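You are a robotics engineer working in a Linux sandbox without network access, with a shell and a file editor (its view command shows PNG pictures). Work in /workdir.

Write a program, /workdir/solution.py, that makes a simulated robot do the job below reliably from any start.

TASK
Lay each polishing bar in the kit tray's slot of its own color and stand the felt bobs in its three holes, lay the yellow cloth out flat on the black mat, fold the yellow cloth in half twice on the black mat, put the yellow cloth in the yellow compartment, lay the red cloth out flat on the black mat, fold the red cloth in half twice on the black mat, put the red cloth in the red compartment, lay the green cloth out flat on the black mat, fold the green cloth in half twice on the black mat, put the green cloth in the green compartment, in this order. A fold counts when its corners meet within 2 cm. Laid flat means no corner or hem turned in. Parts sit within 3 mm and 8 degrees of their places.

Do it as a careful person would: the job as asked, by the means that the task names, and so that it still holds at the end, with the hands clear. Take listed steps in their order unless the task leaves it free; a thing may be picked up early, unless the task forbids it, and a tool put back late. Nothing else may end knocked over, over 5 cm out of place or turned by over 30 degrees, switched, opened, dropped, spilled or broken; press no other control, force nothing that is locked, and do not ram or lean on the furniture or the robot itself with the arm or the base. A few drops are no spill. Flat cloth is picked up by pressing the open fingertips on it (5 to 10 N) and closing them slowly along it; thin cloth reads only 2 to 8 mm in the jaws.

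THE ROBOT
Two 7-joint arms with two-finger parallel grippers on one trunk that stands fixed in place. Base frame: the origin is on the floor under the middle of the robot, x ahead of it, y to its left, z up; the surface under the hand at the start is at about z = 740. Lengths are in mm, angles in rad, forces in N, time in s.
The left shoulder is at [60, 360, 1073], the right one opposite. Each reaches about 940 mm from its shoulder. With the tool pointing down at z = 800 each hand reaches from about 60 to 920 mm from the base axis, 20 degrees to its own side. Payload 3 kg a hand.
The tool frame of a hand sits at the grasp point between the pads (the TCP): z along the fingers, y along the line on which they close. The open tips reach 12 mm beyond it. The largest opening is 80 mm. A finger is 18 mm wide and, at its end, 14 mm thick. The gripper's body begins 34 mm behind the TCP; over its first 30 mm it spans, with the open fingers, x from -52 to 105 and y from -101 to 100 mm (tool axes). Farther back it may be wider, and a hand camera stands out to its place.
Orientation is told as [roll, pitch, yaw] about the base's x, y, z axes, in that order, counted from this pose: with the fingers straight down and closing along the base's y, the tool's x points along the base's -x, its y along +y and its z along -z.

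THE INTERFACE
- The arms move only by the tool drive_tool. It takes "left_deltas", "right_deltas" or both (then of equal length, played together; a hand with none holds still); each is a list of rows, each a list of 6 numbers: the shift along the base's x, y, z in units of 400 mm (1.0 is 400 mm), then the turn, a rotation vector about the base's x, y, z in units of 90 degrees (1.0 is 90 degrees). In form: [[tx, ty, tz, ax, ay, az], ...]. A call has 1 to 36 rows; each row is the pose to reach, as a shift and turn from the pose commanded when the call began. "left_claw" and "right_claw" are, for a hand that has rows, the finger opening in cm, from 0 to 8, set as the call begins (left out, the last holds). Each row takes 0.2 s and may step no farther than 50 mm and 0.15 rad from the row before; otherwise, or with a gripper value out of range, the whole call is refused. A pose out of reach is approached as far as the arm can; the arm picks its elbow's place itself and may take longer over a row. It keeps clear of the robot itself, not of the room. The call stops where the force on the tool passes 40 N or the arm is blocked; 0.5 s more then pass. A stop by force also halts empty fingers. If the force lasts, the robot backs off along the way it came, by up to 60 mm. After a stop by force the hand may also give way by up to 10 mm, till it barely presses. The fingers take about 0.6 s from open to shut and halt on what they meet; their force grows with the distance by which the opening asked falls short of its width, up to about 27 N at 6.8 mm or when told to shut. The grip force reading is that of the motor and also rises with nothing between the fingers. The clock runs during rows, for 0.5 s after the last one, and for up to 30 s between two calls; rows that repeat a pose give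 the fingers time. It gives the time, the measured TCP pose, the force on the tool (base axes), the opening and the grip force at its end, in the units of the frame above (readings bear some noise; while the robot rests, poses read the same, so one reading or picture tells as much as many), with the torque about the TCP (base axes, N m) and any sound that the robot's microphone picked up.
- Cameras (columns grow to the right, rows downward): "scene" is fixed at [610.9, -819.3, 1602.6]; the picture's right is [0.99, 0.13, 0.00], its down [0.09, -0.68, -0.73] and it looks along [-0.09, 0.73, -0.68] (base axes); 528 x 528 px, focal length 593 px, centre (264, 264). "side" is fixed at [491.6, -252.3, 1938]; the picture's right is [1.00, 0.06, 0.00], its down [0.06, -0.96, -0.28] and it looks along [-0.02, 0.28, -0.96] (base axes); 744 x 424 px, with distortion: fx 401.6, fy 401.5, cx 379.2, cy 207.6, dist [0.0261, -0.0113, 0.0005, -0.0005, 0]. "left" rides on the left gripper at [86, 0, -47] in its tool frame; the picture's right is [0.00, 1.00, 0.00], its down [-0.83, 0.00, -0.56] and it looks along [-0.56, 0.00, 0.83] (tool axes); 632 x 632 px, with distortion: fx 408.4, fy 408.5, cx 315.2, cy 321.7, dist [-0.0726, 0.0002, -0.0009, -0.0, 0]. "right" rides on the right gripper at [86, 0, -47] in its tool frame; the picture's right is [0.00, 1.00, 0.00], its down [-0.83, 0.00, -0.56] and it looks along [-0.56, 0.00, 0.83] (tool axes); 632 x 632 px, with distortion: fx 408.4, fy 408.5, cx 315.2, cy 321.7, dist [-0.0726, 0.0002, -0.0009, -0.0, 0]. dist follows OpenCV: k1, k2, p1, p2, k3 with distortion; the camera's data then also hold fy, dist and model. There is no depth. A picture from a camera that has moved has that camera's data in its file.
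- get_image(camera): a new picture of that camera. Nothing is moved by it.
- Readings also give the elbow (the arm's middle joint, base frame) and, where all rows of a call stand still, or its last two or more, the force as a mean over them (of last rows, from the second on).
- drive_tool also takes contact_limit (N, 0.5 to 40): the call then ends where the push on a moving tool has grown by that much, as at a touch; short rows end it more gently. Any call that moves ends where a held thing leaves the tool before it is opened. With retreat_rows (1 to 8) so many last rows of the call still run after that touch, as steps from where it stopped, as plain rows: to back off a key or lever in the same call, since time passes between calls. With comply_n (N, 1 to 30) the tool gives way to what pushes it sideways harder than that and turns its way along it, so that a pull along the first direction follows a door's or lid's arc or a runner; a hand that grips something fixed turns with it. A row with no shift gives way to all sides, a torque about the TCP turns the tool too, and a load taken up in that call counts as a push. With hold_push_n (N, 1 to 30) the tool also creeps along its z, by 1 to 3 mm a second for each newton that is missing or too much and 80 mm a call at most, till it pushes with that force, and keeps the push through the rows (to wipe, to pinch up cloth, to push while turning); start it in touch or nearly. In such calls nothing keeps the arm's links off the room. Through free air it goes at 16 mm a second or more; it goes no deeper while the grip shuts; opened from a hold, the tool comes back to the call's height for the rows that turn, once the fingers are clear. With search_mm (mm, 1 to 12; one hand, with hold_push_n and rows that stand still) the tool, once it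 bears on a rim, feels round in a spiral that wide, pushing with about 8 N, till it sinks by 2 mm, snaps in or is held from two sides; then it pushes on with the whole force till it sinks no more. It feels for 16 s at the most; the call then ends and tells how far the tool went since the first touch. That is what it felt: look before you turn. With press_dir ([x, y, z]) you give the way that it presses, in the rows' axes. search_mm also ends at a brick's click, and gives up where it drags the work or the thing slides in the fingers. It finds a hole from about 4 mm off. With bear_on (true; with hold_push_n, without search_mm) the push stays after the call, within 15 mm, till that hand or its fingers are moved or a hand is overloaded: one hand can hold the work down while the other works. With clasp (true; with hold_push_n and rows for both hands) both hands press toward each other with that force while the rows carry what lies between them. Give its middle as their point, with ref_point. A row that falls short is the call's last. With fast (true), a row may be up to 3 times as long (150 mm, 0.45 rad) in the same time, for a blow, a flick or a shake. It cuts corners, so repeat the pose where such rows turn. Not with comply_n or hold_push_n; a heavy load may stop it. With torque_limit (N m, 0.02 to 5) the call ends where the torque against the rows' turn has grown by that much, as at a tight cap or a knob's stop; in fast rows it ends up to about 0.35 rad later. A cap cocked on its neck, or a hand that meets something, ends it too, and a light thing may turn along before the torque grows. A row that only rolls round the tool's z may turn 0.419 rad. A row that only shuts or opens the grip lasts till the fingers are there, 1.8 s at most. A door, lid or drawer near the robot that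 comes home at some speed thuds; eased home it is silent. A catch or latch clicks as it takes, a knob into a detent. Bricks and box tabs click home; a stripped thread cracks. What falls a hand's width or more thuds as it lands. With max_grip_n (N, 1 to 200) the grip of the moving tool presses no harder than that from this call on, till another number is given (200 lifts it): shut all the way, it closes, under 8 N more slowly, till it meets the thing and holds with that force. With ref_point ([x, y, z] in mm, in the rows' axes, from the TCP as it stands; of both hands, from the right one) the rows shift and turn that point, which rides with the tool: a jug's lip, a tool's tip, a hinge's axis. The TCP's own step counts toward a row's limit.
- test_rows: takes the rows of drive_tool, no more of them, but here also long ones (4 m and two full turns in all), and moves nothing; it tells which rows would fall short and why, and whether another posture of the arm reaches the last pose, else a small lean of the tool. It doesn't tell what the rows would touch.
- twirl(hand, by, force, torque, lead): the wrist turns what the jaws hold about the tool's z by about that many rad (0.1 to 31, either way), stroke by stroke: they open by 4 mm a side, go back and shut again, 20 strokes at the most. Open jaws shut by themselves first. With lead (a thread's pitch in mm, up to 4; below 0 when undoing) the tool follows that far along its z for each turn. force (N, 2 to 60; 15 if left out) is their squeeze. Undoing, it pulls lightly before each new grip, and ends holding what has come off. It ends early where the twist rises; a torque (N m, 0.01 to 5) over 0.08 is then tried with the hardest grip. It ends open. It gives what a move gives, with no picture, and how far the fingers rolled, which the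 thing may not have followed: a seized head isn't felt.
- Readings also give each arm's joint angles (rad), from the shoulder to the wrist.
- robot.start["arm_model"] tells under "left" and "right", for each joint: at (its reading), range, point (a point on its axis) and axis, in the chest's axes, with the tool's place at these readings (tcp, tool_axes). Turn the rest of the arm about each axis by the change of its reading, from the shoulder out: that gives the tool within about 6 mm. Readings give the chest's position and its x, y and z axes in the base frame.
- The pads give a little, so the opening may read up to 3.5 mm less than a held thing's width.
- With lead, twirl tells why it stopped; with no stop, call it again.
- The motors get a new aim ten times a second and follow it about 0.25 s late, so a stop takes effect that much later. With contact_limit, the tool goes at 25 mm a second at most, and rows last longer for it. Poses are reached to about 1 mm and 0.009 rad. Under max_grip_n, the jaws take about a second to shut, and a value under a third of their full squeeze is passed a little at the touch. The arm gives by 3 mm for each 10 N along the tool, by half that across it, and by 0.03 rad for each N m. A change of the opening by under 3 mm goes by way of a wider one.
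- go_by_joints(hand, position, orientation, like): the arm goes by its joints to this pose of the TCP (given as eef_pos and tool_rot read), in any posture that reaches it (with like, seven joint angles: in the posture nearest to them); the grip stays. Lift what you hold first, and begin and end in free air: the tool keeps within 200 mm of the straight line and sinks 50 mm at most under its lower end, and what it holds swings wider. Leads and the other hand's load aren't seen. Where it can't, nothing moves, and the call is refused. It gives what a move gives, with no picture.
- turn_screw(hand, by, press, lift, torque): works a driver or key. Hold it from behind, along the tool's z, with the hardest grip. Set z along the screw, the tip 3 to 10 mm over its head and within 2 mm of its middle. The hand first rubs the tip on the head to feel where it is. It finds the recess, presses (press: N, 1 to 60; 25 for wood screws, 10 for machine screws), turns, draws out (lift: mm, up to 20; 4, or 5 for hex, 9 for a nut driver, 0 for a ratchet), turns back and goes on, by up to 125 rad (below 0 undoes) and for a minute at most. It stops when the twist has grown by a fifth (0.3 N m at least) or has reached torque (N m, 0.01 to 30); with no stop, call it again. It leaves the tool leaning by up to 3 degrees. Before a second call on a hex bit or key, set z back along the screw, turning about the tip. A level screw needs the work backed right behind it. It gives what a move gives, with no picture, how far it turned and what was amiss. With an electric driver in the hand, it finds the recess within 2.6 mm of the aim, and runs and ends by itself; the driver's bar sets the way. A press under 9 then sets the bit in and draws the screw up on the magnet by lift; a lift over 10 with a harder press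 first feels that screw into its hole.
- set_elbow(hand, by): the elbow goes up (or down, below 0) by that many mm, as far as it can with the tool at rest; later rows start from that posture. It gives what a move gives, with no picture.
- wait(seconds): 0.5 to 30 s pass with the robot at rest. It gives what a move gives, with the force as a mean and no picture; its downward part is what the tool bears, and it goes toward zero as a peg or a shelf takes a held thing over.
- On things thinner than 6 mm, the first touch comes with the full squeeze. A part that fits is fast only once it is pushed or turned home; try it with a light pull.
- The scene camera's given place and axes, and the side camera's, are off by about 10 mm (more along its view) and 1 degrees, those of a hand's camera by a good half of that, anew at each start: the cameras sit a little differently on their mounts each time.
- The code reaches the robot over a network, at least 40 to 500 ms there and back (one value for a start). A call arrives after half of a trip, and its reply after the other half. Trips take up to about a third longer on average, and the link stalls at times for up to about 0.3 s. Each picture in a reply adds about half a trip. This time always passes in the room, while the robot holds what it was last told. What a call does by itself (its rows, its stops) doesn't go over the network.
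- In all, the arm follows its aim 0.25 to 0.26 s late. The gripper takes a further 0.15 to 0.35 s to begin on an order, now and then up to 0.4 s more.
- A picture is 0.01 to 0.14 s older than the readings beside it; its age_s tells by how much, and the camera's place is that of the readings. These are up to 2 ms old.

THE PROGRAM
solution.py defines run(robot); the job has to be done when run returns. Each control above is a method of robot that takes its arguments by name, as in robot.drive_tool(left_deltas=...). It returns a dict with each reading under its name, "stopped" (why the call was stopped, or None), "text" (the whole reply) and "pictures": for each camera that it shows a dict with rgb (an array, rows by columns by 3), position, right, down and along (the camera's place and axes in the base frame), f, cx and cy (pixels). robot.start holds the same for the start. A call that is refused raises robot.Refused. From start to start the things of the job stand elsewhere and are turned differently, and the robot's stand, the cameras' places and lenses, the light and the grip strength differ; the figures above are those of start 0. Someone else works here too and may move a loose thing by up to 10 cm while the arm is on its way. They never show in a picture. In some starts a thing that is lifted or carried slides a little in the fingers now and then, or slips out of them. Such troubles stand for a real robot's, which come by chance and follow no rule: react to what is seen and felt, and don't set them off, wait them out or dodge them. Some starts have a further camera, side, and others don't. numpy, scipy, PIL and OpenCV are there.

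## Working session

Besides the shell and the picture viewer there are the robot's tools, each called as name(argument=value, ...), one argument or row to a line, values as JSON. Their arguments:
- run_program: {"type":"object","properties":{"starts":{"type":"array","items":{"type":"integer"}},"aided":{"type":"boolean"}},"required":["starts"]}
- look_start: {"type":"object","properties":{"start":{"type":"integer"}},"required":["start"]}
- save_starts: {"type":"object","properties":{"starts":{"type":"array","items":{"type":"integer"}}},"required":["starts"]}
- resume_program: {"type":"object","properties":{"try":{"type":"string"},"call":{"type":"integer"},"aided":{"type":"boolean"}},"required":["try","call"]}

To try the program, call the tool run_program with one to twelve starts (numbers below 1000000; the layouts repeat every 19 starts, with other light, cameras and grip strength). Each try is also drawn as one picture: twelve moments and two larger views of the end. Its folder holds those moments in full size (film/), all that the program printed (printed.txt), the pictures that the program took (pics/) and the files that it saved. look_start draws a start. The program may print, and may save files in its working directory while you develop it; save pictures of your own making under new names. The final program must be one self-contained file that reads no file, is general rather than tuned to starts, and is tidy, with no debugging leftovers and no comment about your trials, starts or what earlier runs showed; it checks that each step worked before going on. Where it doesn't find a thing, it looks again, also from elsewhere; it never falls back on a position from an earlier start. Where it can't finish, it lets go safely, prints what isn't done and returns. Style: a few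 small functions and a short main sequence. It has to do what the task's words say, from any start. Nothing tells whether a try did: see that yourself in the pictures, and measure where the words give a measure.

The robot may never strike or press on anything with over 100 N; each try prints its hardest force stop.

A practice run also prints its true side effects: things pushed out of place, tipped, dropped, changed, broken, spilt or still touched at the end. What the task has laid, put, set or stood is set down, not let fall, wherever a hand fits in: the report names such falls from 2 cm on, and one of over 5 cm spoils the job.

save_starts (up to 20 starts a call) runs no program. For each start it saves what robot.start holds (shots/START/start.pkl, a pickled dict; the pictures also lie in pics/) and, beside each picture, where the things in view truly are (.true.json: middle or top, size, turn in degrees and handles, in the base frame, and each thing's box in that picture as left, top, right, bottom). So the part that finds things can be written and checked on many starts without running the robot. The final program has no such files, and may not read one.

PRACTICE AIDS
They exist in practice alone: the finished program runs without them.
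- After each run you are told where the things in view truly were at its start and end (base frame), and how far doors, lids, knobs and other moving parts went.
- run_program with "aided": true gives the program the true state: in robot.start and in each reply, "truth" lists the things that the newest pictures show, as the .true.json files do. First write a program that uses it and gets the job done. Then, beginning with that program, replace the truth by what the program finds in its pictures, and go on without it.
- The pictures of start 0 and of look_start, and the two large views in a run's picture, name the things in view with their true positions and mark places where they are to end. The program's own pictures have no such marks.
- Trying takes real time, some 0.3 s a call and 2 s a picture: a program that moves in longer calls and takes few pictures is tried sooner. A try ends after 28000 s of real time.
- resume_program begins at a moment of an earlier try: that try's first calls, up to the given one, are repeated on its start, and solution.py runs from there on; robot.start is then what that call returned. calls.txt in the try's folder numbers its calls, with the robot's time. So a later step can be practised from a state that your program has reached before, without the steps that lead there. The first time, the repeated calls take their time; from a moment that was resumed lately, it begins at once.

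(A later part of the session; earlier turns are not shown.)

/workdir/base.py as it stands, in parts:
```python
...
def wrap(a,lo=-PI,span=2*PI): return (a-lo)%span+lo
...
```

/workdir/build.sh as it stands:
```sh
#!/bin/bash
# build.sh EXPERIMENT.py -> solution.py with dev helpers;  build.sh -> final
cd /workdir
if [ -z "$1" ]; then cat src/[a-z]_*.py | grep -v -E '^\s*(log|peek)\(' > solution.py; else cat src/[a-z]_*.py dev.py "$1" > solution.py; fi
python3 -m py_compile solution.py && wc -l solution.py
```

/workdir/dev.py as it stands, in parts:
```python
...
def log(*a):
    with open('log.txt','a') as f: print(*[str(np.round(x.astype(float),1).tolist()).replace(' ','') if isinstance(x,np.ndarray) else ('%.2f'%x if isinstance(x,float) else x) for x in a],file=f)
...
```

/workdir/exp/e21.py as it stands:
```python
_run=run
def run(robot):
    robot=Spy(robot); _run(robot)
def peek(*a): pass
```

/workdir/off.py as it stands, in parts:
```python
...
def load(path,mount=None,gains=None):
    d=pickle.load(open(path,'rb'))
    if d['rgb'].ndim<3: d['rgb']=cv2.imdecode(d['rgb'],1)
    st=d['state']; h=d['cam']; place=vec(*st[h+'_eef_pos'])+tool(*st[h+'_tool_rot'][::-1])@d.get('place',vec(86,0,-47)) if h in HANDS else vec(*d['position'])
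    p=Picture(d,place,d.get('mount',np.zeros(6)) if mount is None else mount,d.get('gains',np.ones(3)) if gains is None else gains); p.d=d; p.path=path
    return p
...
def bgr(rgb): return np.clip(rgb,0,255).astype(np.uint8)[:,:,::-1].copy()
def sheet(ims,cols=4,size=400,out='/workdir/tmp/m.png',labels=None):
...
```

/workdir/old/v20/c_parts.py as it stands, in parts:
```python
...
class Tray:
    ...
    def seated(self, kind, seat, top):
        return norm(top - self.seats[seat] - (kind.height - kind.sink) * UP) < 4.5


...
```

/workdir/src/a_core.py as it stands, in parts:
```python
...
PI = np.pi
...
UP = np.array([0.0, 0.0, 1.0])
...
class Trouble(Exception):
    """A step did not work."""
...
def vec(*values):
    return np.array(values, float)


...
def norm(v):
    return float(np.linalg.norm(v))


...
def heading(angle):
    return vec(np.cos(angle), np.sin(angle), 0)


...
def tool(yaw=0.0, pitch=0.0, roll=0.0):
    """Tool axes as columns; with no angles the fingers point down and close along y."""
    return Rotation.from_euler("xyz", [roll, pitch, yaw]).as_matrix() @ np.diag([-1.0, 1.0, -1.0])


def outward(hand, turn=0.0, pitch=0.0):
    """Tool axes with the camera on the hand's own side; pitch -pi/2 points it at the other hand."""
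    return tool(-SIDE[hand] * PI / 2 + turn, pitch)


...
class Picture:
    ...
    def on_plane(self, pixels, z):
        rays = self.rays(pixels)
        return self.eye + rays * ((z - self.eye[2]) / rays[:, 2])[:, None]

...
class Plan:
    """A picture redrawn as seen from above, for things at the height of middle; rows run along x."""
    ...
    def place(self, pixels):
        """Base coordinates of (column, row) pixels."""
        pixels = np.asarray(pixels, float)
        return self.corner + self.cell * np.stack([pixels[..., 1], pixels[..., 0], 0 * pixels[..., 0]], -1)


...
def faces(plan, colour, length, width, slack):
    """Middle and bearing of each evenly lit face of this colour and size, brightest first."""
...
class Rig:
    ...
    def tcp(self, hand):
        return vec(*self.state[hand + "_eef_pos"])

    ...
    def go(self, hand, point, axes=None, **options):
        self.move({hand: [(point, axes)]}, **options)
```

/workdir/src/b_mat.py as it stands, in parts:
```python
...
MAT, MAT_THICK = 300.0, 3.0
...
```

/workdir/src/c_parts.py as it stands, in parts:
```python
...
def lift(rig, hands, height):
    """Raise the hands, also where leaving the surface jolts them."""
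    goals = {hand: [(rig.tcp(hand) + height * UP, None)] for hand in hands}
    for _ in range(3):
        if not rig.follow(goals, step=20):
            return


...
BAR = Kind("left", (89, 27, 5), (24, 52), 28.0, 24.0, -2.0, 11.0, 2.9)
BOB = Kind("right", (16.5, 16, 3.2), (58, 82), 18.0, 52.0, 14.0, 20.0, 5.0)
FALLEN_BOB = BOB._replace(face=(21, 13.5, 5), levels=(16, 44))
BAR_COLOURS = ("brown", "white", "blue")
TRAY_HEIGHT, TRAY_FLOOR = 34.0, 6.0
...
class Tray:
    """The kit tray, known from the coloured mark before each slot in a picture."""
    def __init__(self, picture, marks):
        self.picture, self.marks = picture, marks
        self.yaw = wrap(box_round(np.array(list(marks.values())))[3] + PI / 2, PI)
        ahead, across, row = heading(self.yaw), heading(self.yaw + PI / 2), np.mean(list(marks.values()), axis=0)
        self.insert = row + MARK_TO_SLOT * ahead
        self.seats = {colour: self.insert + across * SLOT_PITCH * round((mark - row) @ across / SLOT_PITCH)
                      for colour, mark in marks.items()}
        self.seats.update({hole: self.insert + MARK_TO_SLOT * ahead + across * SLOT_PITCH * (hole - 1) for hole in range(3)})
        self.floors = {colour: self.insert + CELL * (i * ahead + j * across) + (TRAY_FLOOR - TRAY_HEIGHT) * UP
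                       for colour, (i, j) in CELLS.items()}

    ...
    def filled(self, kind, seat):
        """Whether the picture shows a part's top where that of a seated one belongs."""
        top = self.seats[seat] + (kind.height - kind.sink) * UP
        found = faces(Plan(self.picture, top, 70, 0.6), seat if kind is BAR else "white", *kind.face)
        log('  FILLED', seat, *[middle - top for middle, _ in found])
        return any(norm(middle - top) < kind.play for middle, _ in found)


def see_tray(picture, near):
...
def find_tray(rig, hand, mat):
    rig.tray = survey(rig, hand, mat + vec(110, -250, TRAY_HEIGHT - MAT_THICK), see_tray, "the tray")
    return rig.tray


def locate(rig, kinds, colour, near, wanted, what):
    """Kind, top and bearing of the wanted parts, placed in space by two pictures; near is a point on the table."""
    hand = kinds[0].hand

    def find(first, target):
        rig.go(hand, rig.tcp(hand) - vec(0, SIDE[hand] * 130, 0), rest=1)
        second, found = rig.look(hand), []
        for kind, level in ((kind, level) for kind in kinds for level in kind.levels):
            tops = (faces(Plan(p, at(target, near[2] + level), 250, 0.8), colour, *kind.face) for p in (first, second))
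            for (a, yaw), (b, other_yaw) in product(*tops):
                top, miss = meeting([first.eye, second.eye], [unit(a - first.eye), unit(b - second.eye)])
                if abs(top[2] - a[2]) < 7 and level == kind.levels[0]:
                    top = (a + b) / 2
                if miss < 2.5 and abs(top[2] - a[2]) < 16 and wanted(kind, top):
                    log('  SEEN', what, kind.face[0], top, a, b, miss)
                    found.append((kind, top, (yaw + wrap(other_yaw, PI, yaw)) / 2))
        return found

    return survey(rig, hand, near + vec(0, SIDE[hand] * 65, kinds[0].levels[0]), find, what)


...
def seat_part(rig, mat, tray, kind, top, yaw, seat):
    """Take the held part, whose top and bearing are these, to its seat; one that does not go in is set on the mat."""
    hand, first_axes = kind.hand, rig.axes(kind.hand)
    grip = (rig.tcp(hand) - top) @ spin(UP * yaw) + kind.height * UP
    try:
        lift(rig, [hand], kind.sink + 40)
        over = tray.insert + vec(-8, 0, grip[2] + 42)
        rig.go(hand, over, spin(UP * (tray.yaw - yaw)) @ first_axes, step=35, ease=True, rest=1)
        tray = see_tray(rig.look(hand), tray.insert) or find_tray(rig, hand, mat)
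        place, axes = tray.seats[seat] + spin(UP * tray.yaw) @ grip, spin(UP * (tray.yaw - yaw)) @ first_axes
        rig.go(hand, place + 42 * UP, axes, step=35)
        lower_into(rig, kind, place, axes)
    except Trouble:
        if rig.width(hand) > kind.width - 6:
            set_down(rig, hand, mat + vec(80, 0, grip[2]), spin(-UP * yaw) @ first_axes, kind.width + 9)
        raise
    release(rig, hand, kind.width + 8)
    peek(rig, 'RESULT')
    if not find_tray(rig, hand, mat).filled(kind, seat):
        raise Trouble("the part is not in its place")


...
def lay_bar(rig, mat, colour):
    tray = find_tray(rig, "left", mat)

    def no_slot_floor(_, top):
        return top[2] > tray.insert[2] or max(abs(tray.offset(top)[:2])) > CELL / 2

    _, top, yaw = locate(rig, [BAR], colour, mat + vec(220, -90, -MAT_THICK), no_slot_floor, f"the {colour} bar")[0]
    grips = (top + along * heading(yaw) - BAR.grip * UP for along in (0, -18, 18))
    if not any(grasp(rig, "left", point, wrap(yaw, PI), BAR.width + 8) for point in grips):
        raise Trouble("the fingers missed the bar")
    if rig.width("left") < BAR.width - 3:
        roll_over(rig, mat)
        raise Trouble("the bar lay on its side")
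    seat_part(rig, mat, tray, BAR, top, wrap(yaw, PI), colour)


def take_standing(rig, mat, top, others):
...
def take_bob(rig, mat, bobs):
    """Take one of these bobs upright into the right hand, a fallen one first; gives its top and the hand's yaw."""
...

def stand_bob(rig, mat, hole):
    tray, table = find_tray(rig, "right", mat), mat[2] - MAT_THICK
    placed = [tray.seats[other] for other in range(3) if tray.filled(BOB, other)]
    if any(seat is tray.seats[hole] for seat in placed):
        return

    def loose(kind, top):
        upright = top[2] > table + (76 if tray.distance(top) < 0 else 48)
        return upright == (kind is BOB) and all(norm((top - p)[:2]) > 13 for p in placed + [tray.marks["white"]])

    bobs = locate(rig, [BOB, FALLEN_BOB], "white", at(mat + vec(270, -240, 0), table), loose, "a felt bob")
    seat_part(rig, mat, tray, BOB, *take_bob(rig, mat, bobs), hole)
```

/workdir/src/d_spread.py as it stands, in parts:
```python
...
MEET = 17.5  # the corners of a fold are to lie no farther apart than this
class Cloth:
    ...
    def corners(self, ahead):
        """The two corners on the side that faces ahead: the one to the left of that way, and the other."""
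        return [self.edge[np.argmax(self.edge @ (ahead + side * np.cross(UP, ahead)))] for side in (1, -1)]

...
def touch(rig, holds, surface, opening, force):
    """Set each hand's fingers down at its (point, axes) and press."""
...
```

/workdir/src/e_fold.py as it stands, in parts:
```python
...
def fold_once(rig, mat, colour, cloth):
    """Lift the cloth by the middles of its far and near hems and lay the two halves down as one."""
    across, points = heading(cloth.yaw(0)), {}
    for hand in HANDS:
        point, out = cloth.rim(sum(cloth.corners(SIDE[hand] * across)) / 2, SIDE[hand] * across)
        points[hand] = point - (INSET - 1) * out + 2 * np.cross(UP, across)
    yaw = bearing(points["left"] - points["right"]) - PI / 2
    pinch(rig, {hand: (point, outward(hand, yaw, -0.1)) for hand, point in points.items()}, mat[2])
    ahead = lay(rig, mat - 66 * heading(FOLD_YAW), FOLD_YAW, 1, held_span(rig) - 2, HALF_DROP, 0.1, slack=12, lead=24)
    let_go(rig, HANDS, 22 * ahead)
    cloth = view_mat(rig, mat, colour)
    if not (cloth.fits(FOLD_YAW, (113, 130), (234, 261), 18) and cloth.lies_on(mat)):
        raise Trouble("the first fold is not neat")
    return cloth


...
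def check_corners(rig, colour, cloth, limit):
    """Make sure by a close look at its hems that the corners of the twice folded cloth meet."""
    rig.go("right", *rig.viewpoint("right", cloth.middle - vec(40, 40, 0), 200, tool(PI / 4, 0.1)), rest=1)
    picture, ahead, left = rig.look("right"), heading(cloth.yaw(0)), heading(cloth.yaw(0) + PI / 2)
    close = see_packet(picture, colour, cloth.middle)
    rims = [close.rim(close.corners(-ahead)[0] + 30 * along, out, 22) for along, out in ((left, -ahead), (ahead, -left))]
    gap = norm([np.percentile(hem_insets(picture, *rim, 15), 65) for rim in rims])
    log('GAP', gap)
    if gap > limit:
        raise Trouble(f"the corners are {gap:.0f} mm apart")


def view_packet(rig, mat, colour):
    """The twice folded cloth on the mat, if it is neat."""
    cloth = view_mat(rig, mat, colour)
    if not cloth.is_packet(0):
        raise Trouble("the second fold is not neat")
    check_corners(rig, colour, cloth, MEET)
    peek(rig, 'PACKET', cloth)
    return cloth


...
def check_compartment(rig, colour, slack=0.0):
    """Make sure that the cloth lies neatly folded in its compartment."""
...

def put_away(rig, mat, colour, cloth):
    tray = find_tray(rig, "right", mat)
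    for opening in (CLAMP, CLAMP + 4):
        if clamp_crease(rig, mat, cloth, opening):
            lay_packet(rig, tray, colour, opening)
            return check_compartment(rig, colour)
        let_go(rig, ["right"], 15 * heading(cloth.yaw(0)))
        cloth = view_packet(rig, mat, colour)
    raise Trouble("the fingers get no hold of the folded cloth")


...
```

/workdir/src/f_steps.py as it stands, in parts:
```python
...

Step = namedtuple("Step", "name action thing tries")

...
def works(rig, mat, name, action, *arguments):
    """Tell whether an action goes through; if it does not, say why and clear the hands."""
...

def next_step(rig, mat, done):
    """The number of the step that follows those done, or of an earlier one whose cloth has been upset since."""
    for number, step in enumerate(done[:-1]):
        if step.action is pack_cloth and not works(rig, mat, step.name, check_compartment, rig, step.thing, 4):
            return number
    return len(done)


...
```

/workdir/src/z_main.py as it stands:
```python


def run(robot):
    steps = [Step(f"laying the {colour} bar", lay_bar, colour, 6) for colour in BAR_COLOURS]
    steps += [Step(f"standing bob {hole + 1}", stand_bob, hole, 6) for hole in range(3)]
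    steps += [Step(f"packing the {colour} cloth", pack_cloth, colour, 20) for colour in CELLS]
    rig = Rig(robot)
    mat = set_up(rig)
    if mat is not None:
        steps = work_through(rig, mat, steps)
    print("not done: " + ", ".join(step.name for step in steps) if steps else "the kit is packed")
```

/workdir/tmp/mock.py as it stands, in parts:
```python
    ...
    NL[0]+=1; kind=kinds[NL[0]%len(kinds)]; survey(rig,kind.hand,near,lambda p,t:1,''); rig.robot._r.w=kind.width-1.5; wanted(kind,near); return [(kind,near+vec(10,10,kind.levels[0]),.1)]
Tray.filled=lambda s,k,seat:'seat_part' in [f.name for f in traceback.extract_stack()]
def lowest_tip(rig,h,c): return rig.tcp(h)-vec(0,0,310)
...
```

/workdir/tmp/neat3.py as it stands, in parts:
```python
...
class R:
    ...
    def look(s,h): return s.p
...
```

View /workdir/tmp/m.png

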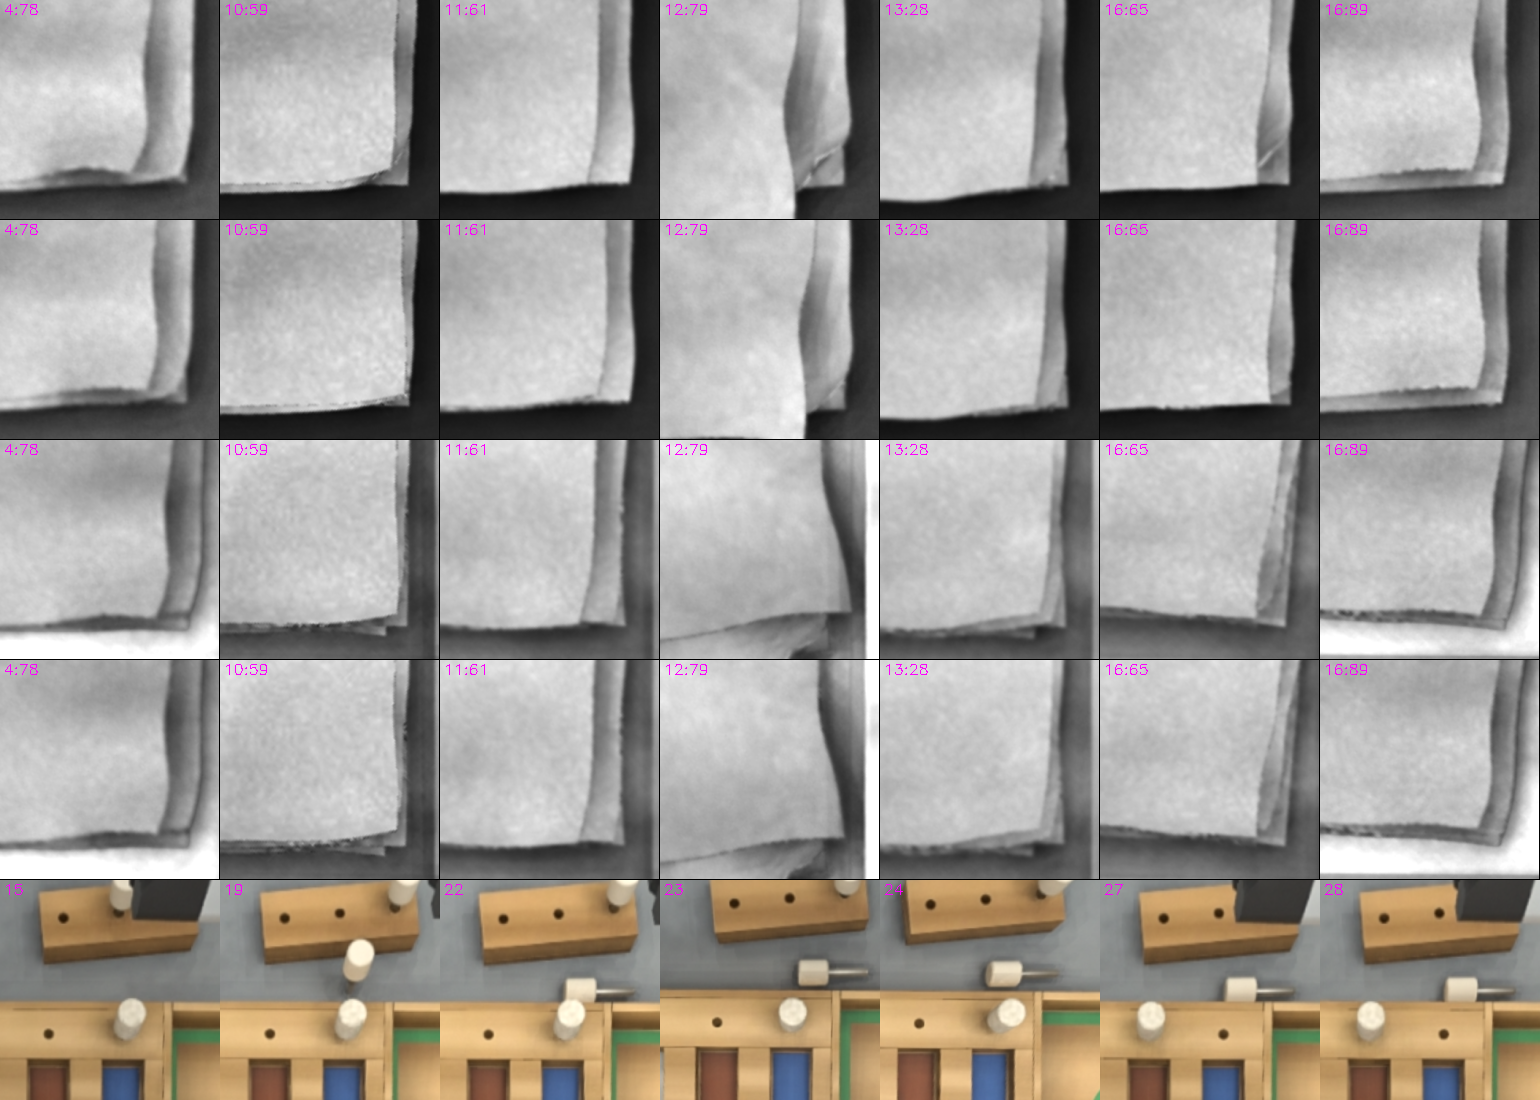

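```bash
cd /workdir; python3 - <<'E'
def sub(f,a,b):
    s=open(f).read(); assert s.count(a)==1,(f,a); open(f,'w').write(s.replace(a,b))
c='src/c_parts.py'
sub(c,'''def locate(rig, kinds,''','''def seated(rig, hand, mat, kind, seats):
    """Those of these seats that hold their part; where one seems empty, the hand looks again from elsewhere."""
    views = [find_tray(rig, hand, mat)]
    if not all(views[0].filled(kind, seat) for seat in seats):
        rig.go(hand, rig.tcp(hand) + vec(60, 80, -30), rest=1)
        views.append(see_tray(rig.look(hand), views[0].insert) or views[0])
    return [seat for seat in seats if any(view.filled(kind, seat) for view in views)]


def check_bar(rig, mat, colour, hand="right"):
    if not seated(rig, hand, mat, BAR, [colour]):
        raise Trouble("the bar is not in its slot")


def check_bobs(rig, mat, count):
    if len(seated(rig, "right", mat, BOB, HOLES)) < count:
        raise Trouble("a bob is not in its hole")


def locate(rig, kinds,''')
sub(c,'''BAR_COLOURS = ("brown", "white", "blue")''','''BAR_COLOURS, HOLES = ("brown", "white", "blue"), (-1, 0, 1)''')
sub(c,'''SLOT_PITCH * (hole - 1) for hole in range(3)})''','''SLOT_PITCH * hole for hole in HOLES})''')
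sub(c,'''    if not find_tray(rig, hand, mat).filled(kind, seat):
        raise Trouble("the part is not in its place")
''','')
sub(c,'''wrap(yaw, PI), colour)
''','''wrap(yaw, PI), colour)
    check_bar(rig, mat, colour, "left")
''')
sub(c,'''def stand_bob(rig, mat, hole):
    tray, table = find_tray(rig, "right", mat), mat[2] - MAT_THICK
    placed = [tray.seats[other] for other in range(3) if tray.filled(BOB, other)]
    if any(seat is tray.seats[hole] for seat in placed):
        return
''','''def stand_bob(rig, mat, count):
    """Stand a bob in the first free hole, so that this many are in place."""
    full = seated(rig, "right", mat, BOB, HOLES)
    if len(full) >= count:
        return
    tray, table = rig.tray, mat[2] - MAT_THICK
    placed = [tray.seats[hole] for hole in full]
''')
sub(c,'''*take_bob(rig, mat, bobs), hole)
''','''*take_bob(rig, mat, bobs), min(set(HOLES) - set(full)))
    check_bobs(rig, mat, count)
''')
e='src/e_fold.py'
sub(e,'(113, 130), (234, 261), 18)','(113, 128), (234, 257), 9)')
sub(e,'''def view_packet(rig, mat, colour):
    """The twice folded cloth on the mat, if it is neat."""''','''def pat_corners(rig, mat, cloth):
    """Press down the corners of the twice folded cloth, which may curl up."""
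    yaw = cloth.yaw(0)
    point = cloth.corners(-heading(yaw))[0] + 23 * heading(yaw + PI / 4)
    touch(rig, {"right": (point, outward("right", yaw))}, mat[2] + 3, 2, 8)
    lift(rig, ["right"], 40)


def view_packet(rig, mat, colour):
    """The twice folded cloth on the mat, if it is neat."""''')
sub(e,'''    check_corners(rig, colour, cloth, MEET)
''','''    pat_corners(rig, mat, cloth)
    check_corners(rig, colour, cloth, MEET)
''')
sub(e,'200, tool(PI / 4, 0.1)), rest=1)','200, tool(PI / 4, 0.1)), jaws=80, rest=1)')
f='src/f_steps.py'
sub(f,'"name action thing tries"','"name action check thing tries"')
sub(f,'''def next_step(rig, mat, done):
    """The number of the step that follows those done, or of an earlier one whose cloth has been upset since."""
    for number, step in enumerate(done[:-1]):
        if step.action is pack_cloth and not works(rig, mat, step.name, check_compartment, rig, step.thing, 4):
            return number
''','''def next_step(rig, mat, done):
    """The number of the step that follows those done, or of an earlier one that the handling of a cloth has upset."""
    if done[-1].action is pack_cloth:
        for number, step in enumerate(done[:-1]):
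            if not works(rig, mat, step.name, step.check, rig, mat, step.thing):
                return number
''')
sub(e,'''def put_away(''','''def check_cloth(rig, _, colour):
    check_compartment(rig, colour, 4)


def put_away(''')
z='src/z_main.py'
sub(z,'lay_bar, colour, 6','lay_bar, check_bar, colour, 6')
sub(z,'{hole + 1}", stand_bob, hole, 6) for hole in range(3)]','{count}", stand_bob, check_bobs, count, 6) for count in (1, 2, 3)]')
sub(z,'pack_cloth, colour, 20','pack_cloth, check_cloth, colour, 24')
sub('tmp/mock.py',"Tray.filled=lambda s,k,seat:'seat_part' in [f.name for f in traceback.extract_stack()]","FULL=set(); Tray.filled=lambda s,k,seat:seat in FULL\n_sp=seat_part\ndef seat_part(*a): _sp(*a); FULL.add(a[-1])")
E
cat > tmp/fl.py <<'E'
import sys; sys.path.insert(0,'tmp')
from fin import *
np.seterr(all='ignore')
n=0;bad=0; M={BAR:[],BOB:[]}
for f in sorted(glob.glob('runs/0[23]*_start*/log.txt'))[::-1]:
    T=open(f).read()
    if 'DONE blue' not in T or 'DONE 2' not in T: continue
    for m in re.findall(r'pic (\d+) right .*put_away/find_tray',T)[-1:]:
        try: p=load(f[:-7]+'s%03d.pkl'%int(m))
        except FileNotFoundError: continue
        t=see_tray(p,p.on_plane([[315,321]],774)[0])
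        if not t: print(f,'no tray'); continue
        r=[]
        for seat in t.seats:
            kind=BAR if isinstance(seat,str) else BOB; top=t.seats[seat]+(kind.height-kind.sink)*UP
            r.append(min([99]+[norm(a-top) for a,_ in faces(Plan(p,top,70,.6),seat if kind is BAR else 'white',*kind.face)]))
        print(f[5:-8],m,np.round(r,1)); n+=1
    if n>=36: break
E
./build.sh exp/e21.py && (./py tmp/mock.py parts 2>&1 | tail -14 & timeout 60 ./py tmp/fl.py; wait); grep -E 'Trace|Error|TROUBLE' /tmp/mock/log.txt | head
```

```text
1496 solution.py
solution.py:239: UserWarning: Gimbal lock detected. Setting third angle to zero since it is not possible to uniquely determine all angles.
laying the brown bar: done
laying the white bar: done
laying the blue bar: done
standing bob 1: done
standing bob 2: done
standing bob 3: done
packing the yellow cloth: done
packing the red cloth: done
packing the green cloth: done
the kit is packed
031_start7 66 [0.4 0.6 1.  0.4 0.4 1. ]
031_start16 100 [0.6 0.4 0.8 0.  0.8 0.8]
029_start68 155 [1.1 0.7 1.3 0.4 0.6 1.1]
029_start66 150 [1.1 0.8 0.2 0.8 1.1 0.8]
029_start62 171 [0.5 0.2 0.8 0.8 3.5 0.7]
029_start61 205 [1.1 1.  1.2 3.1 0.4 0.8]
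029_start59 161 [1.3 1.  1.2 3.2 1.1 0.8]
029_start56 216 [1.1 0.2 0.9 1.4 0.6 1.4]
029_start55 211 [0.4 0.2 1.1 1.1 1.3 1.4]
029_start54 143 [0.8 0.6 0.7 0.4 0.6 0.7]
029_start53 153 [1.1 1.  1.5 0.4 0.7 0.7]
029_start52 151 [1.3 0.7 0.6 1.  1.5 1.3]
029_start51 193 [0.7 0.8 1.2 0.9 0.8 1.3]
029_start50 92 [0.8 0.9 0.4 0.8 0.4 1. ]
028_start7 108 [0.8 0.5 1.3 0.2 0.2 0.8]
028_start16 103 [1.1 0.2 1.3 1.1 1.1 1.3]
028_start14 97 [0.4 0.1 0.6 1.1 1.4 1. ]
027_start4 106 [0.2 0.6 0.8 0.6 0.6 0.7]
027_start16 92 [1.5 0.1 0.2 1.5 1.4 3.1]
027_start13 84 [1.2 0.5 0.5 0.9 0.8 1.4]
027_start11 84 [1.1 1.  0.6 1.  1.4 1.7]
024_start30 65 [0.7 0.7 0.7 0.4 0.6 0.6]
020_start6 77 [ 0.4  1.   0.7 51.8  0.8  1.8]
020_start20 78 [0.1 0.2 0.7 0.5 0.1 0.7]
```

```bash
cd /workdir; ./build.sh && python3 tmp/lint.py; mkdir -p old/v34; cp -r src solution.py old/v34/; grep -E 'FILLED 0|TROUBLE|DONE' runs/020_start6/log.txt | cut -c1-100 | head -20; cat > tmp/x.py <<'E'
from off import *
p=load('runs/020_start6/s077.pkl'); sheet([bgr(Plan(p,vec(620,-130,800),110,.5).rgb)[::-1,::-1].copy()],1,330)
E
./py tmp/x.py
```

```text
1412 solution.py
unused top {'run'}
unused fn run
unused fn __init__
unused fn __init__
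unused fn __init__
unused fn __init__
unused fn __init__
137 functions; longest (22, 'fit_mounts') []
DONE blue True
DONE brown True
DONE white True
DONE 0 True
DONE 1 True
TROUBLE stand_bob 2 the part does not go in
DONE 2 True
TROUBLE pack_cloth yellow the fingers missed the folded cloth
TROUBLE pack_cloth yellow the cloth does not lie flat
TROUBLE pack_cloth yellow the cloth does not lie flat
DONE yellow False
```

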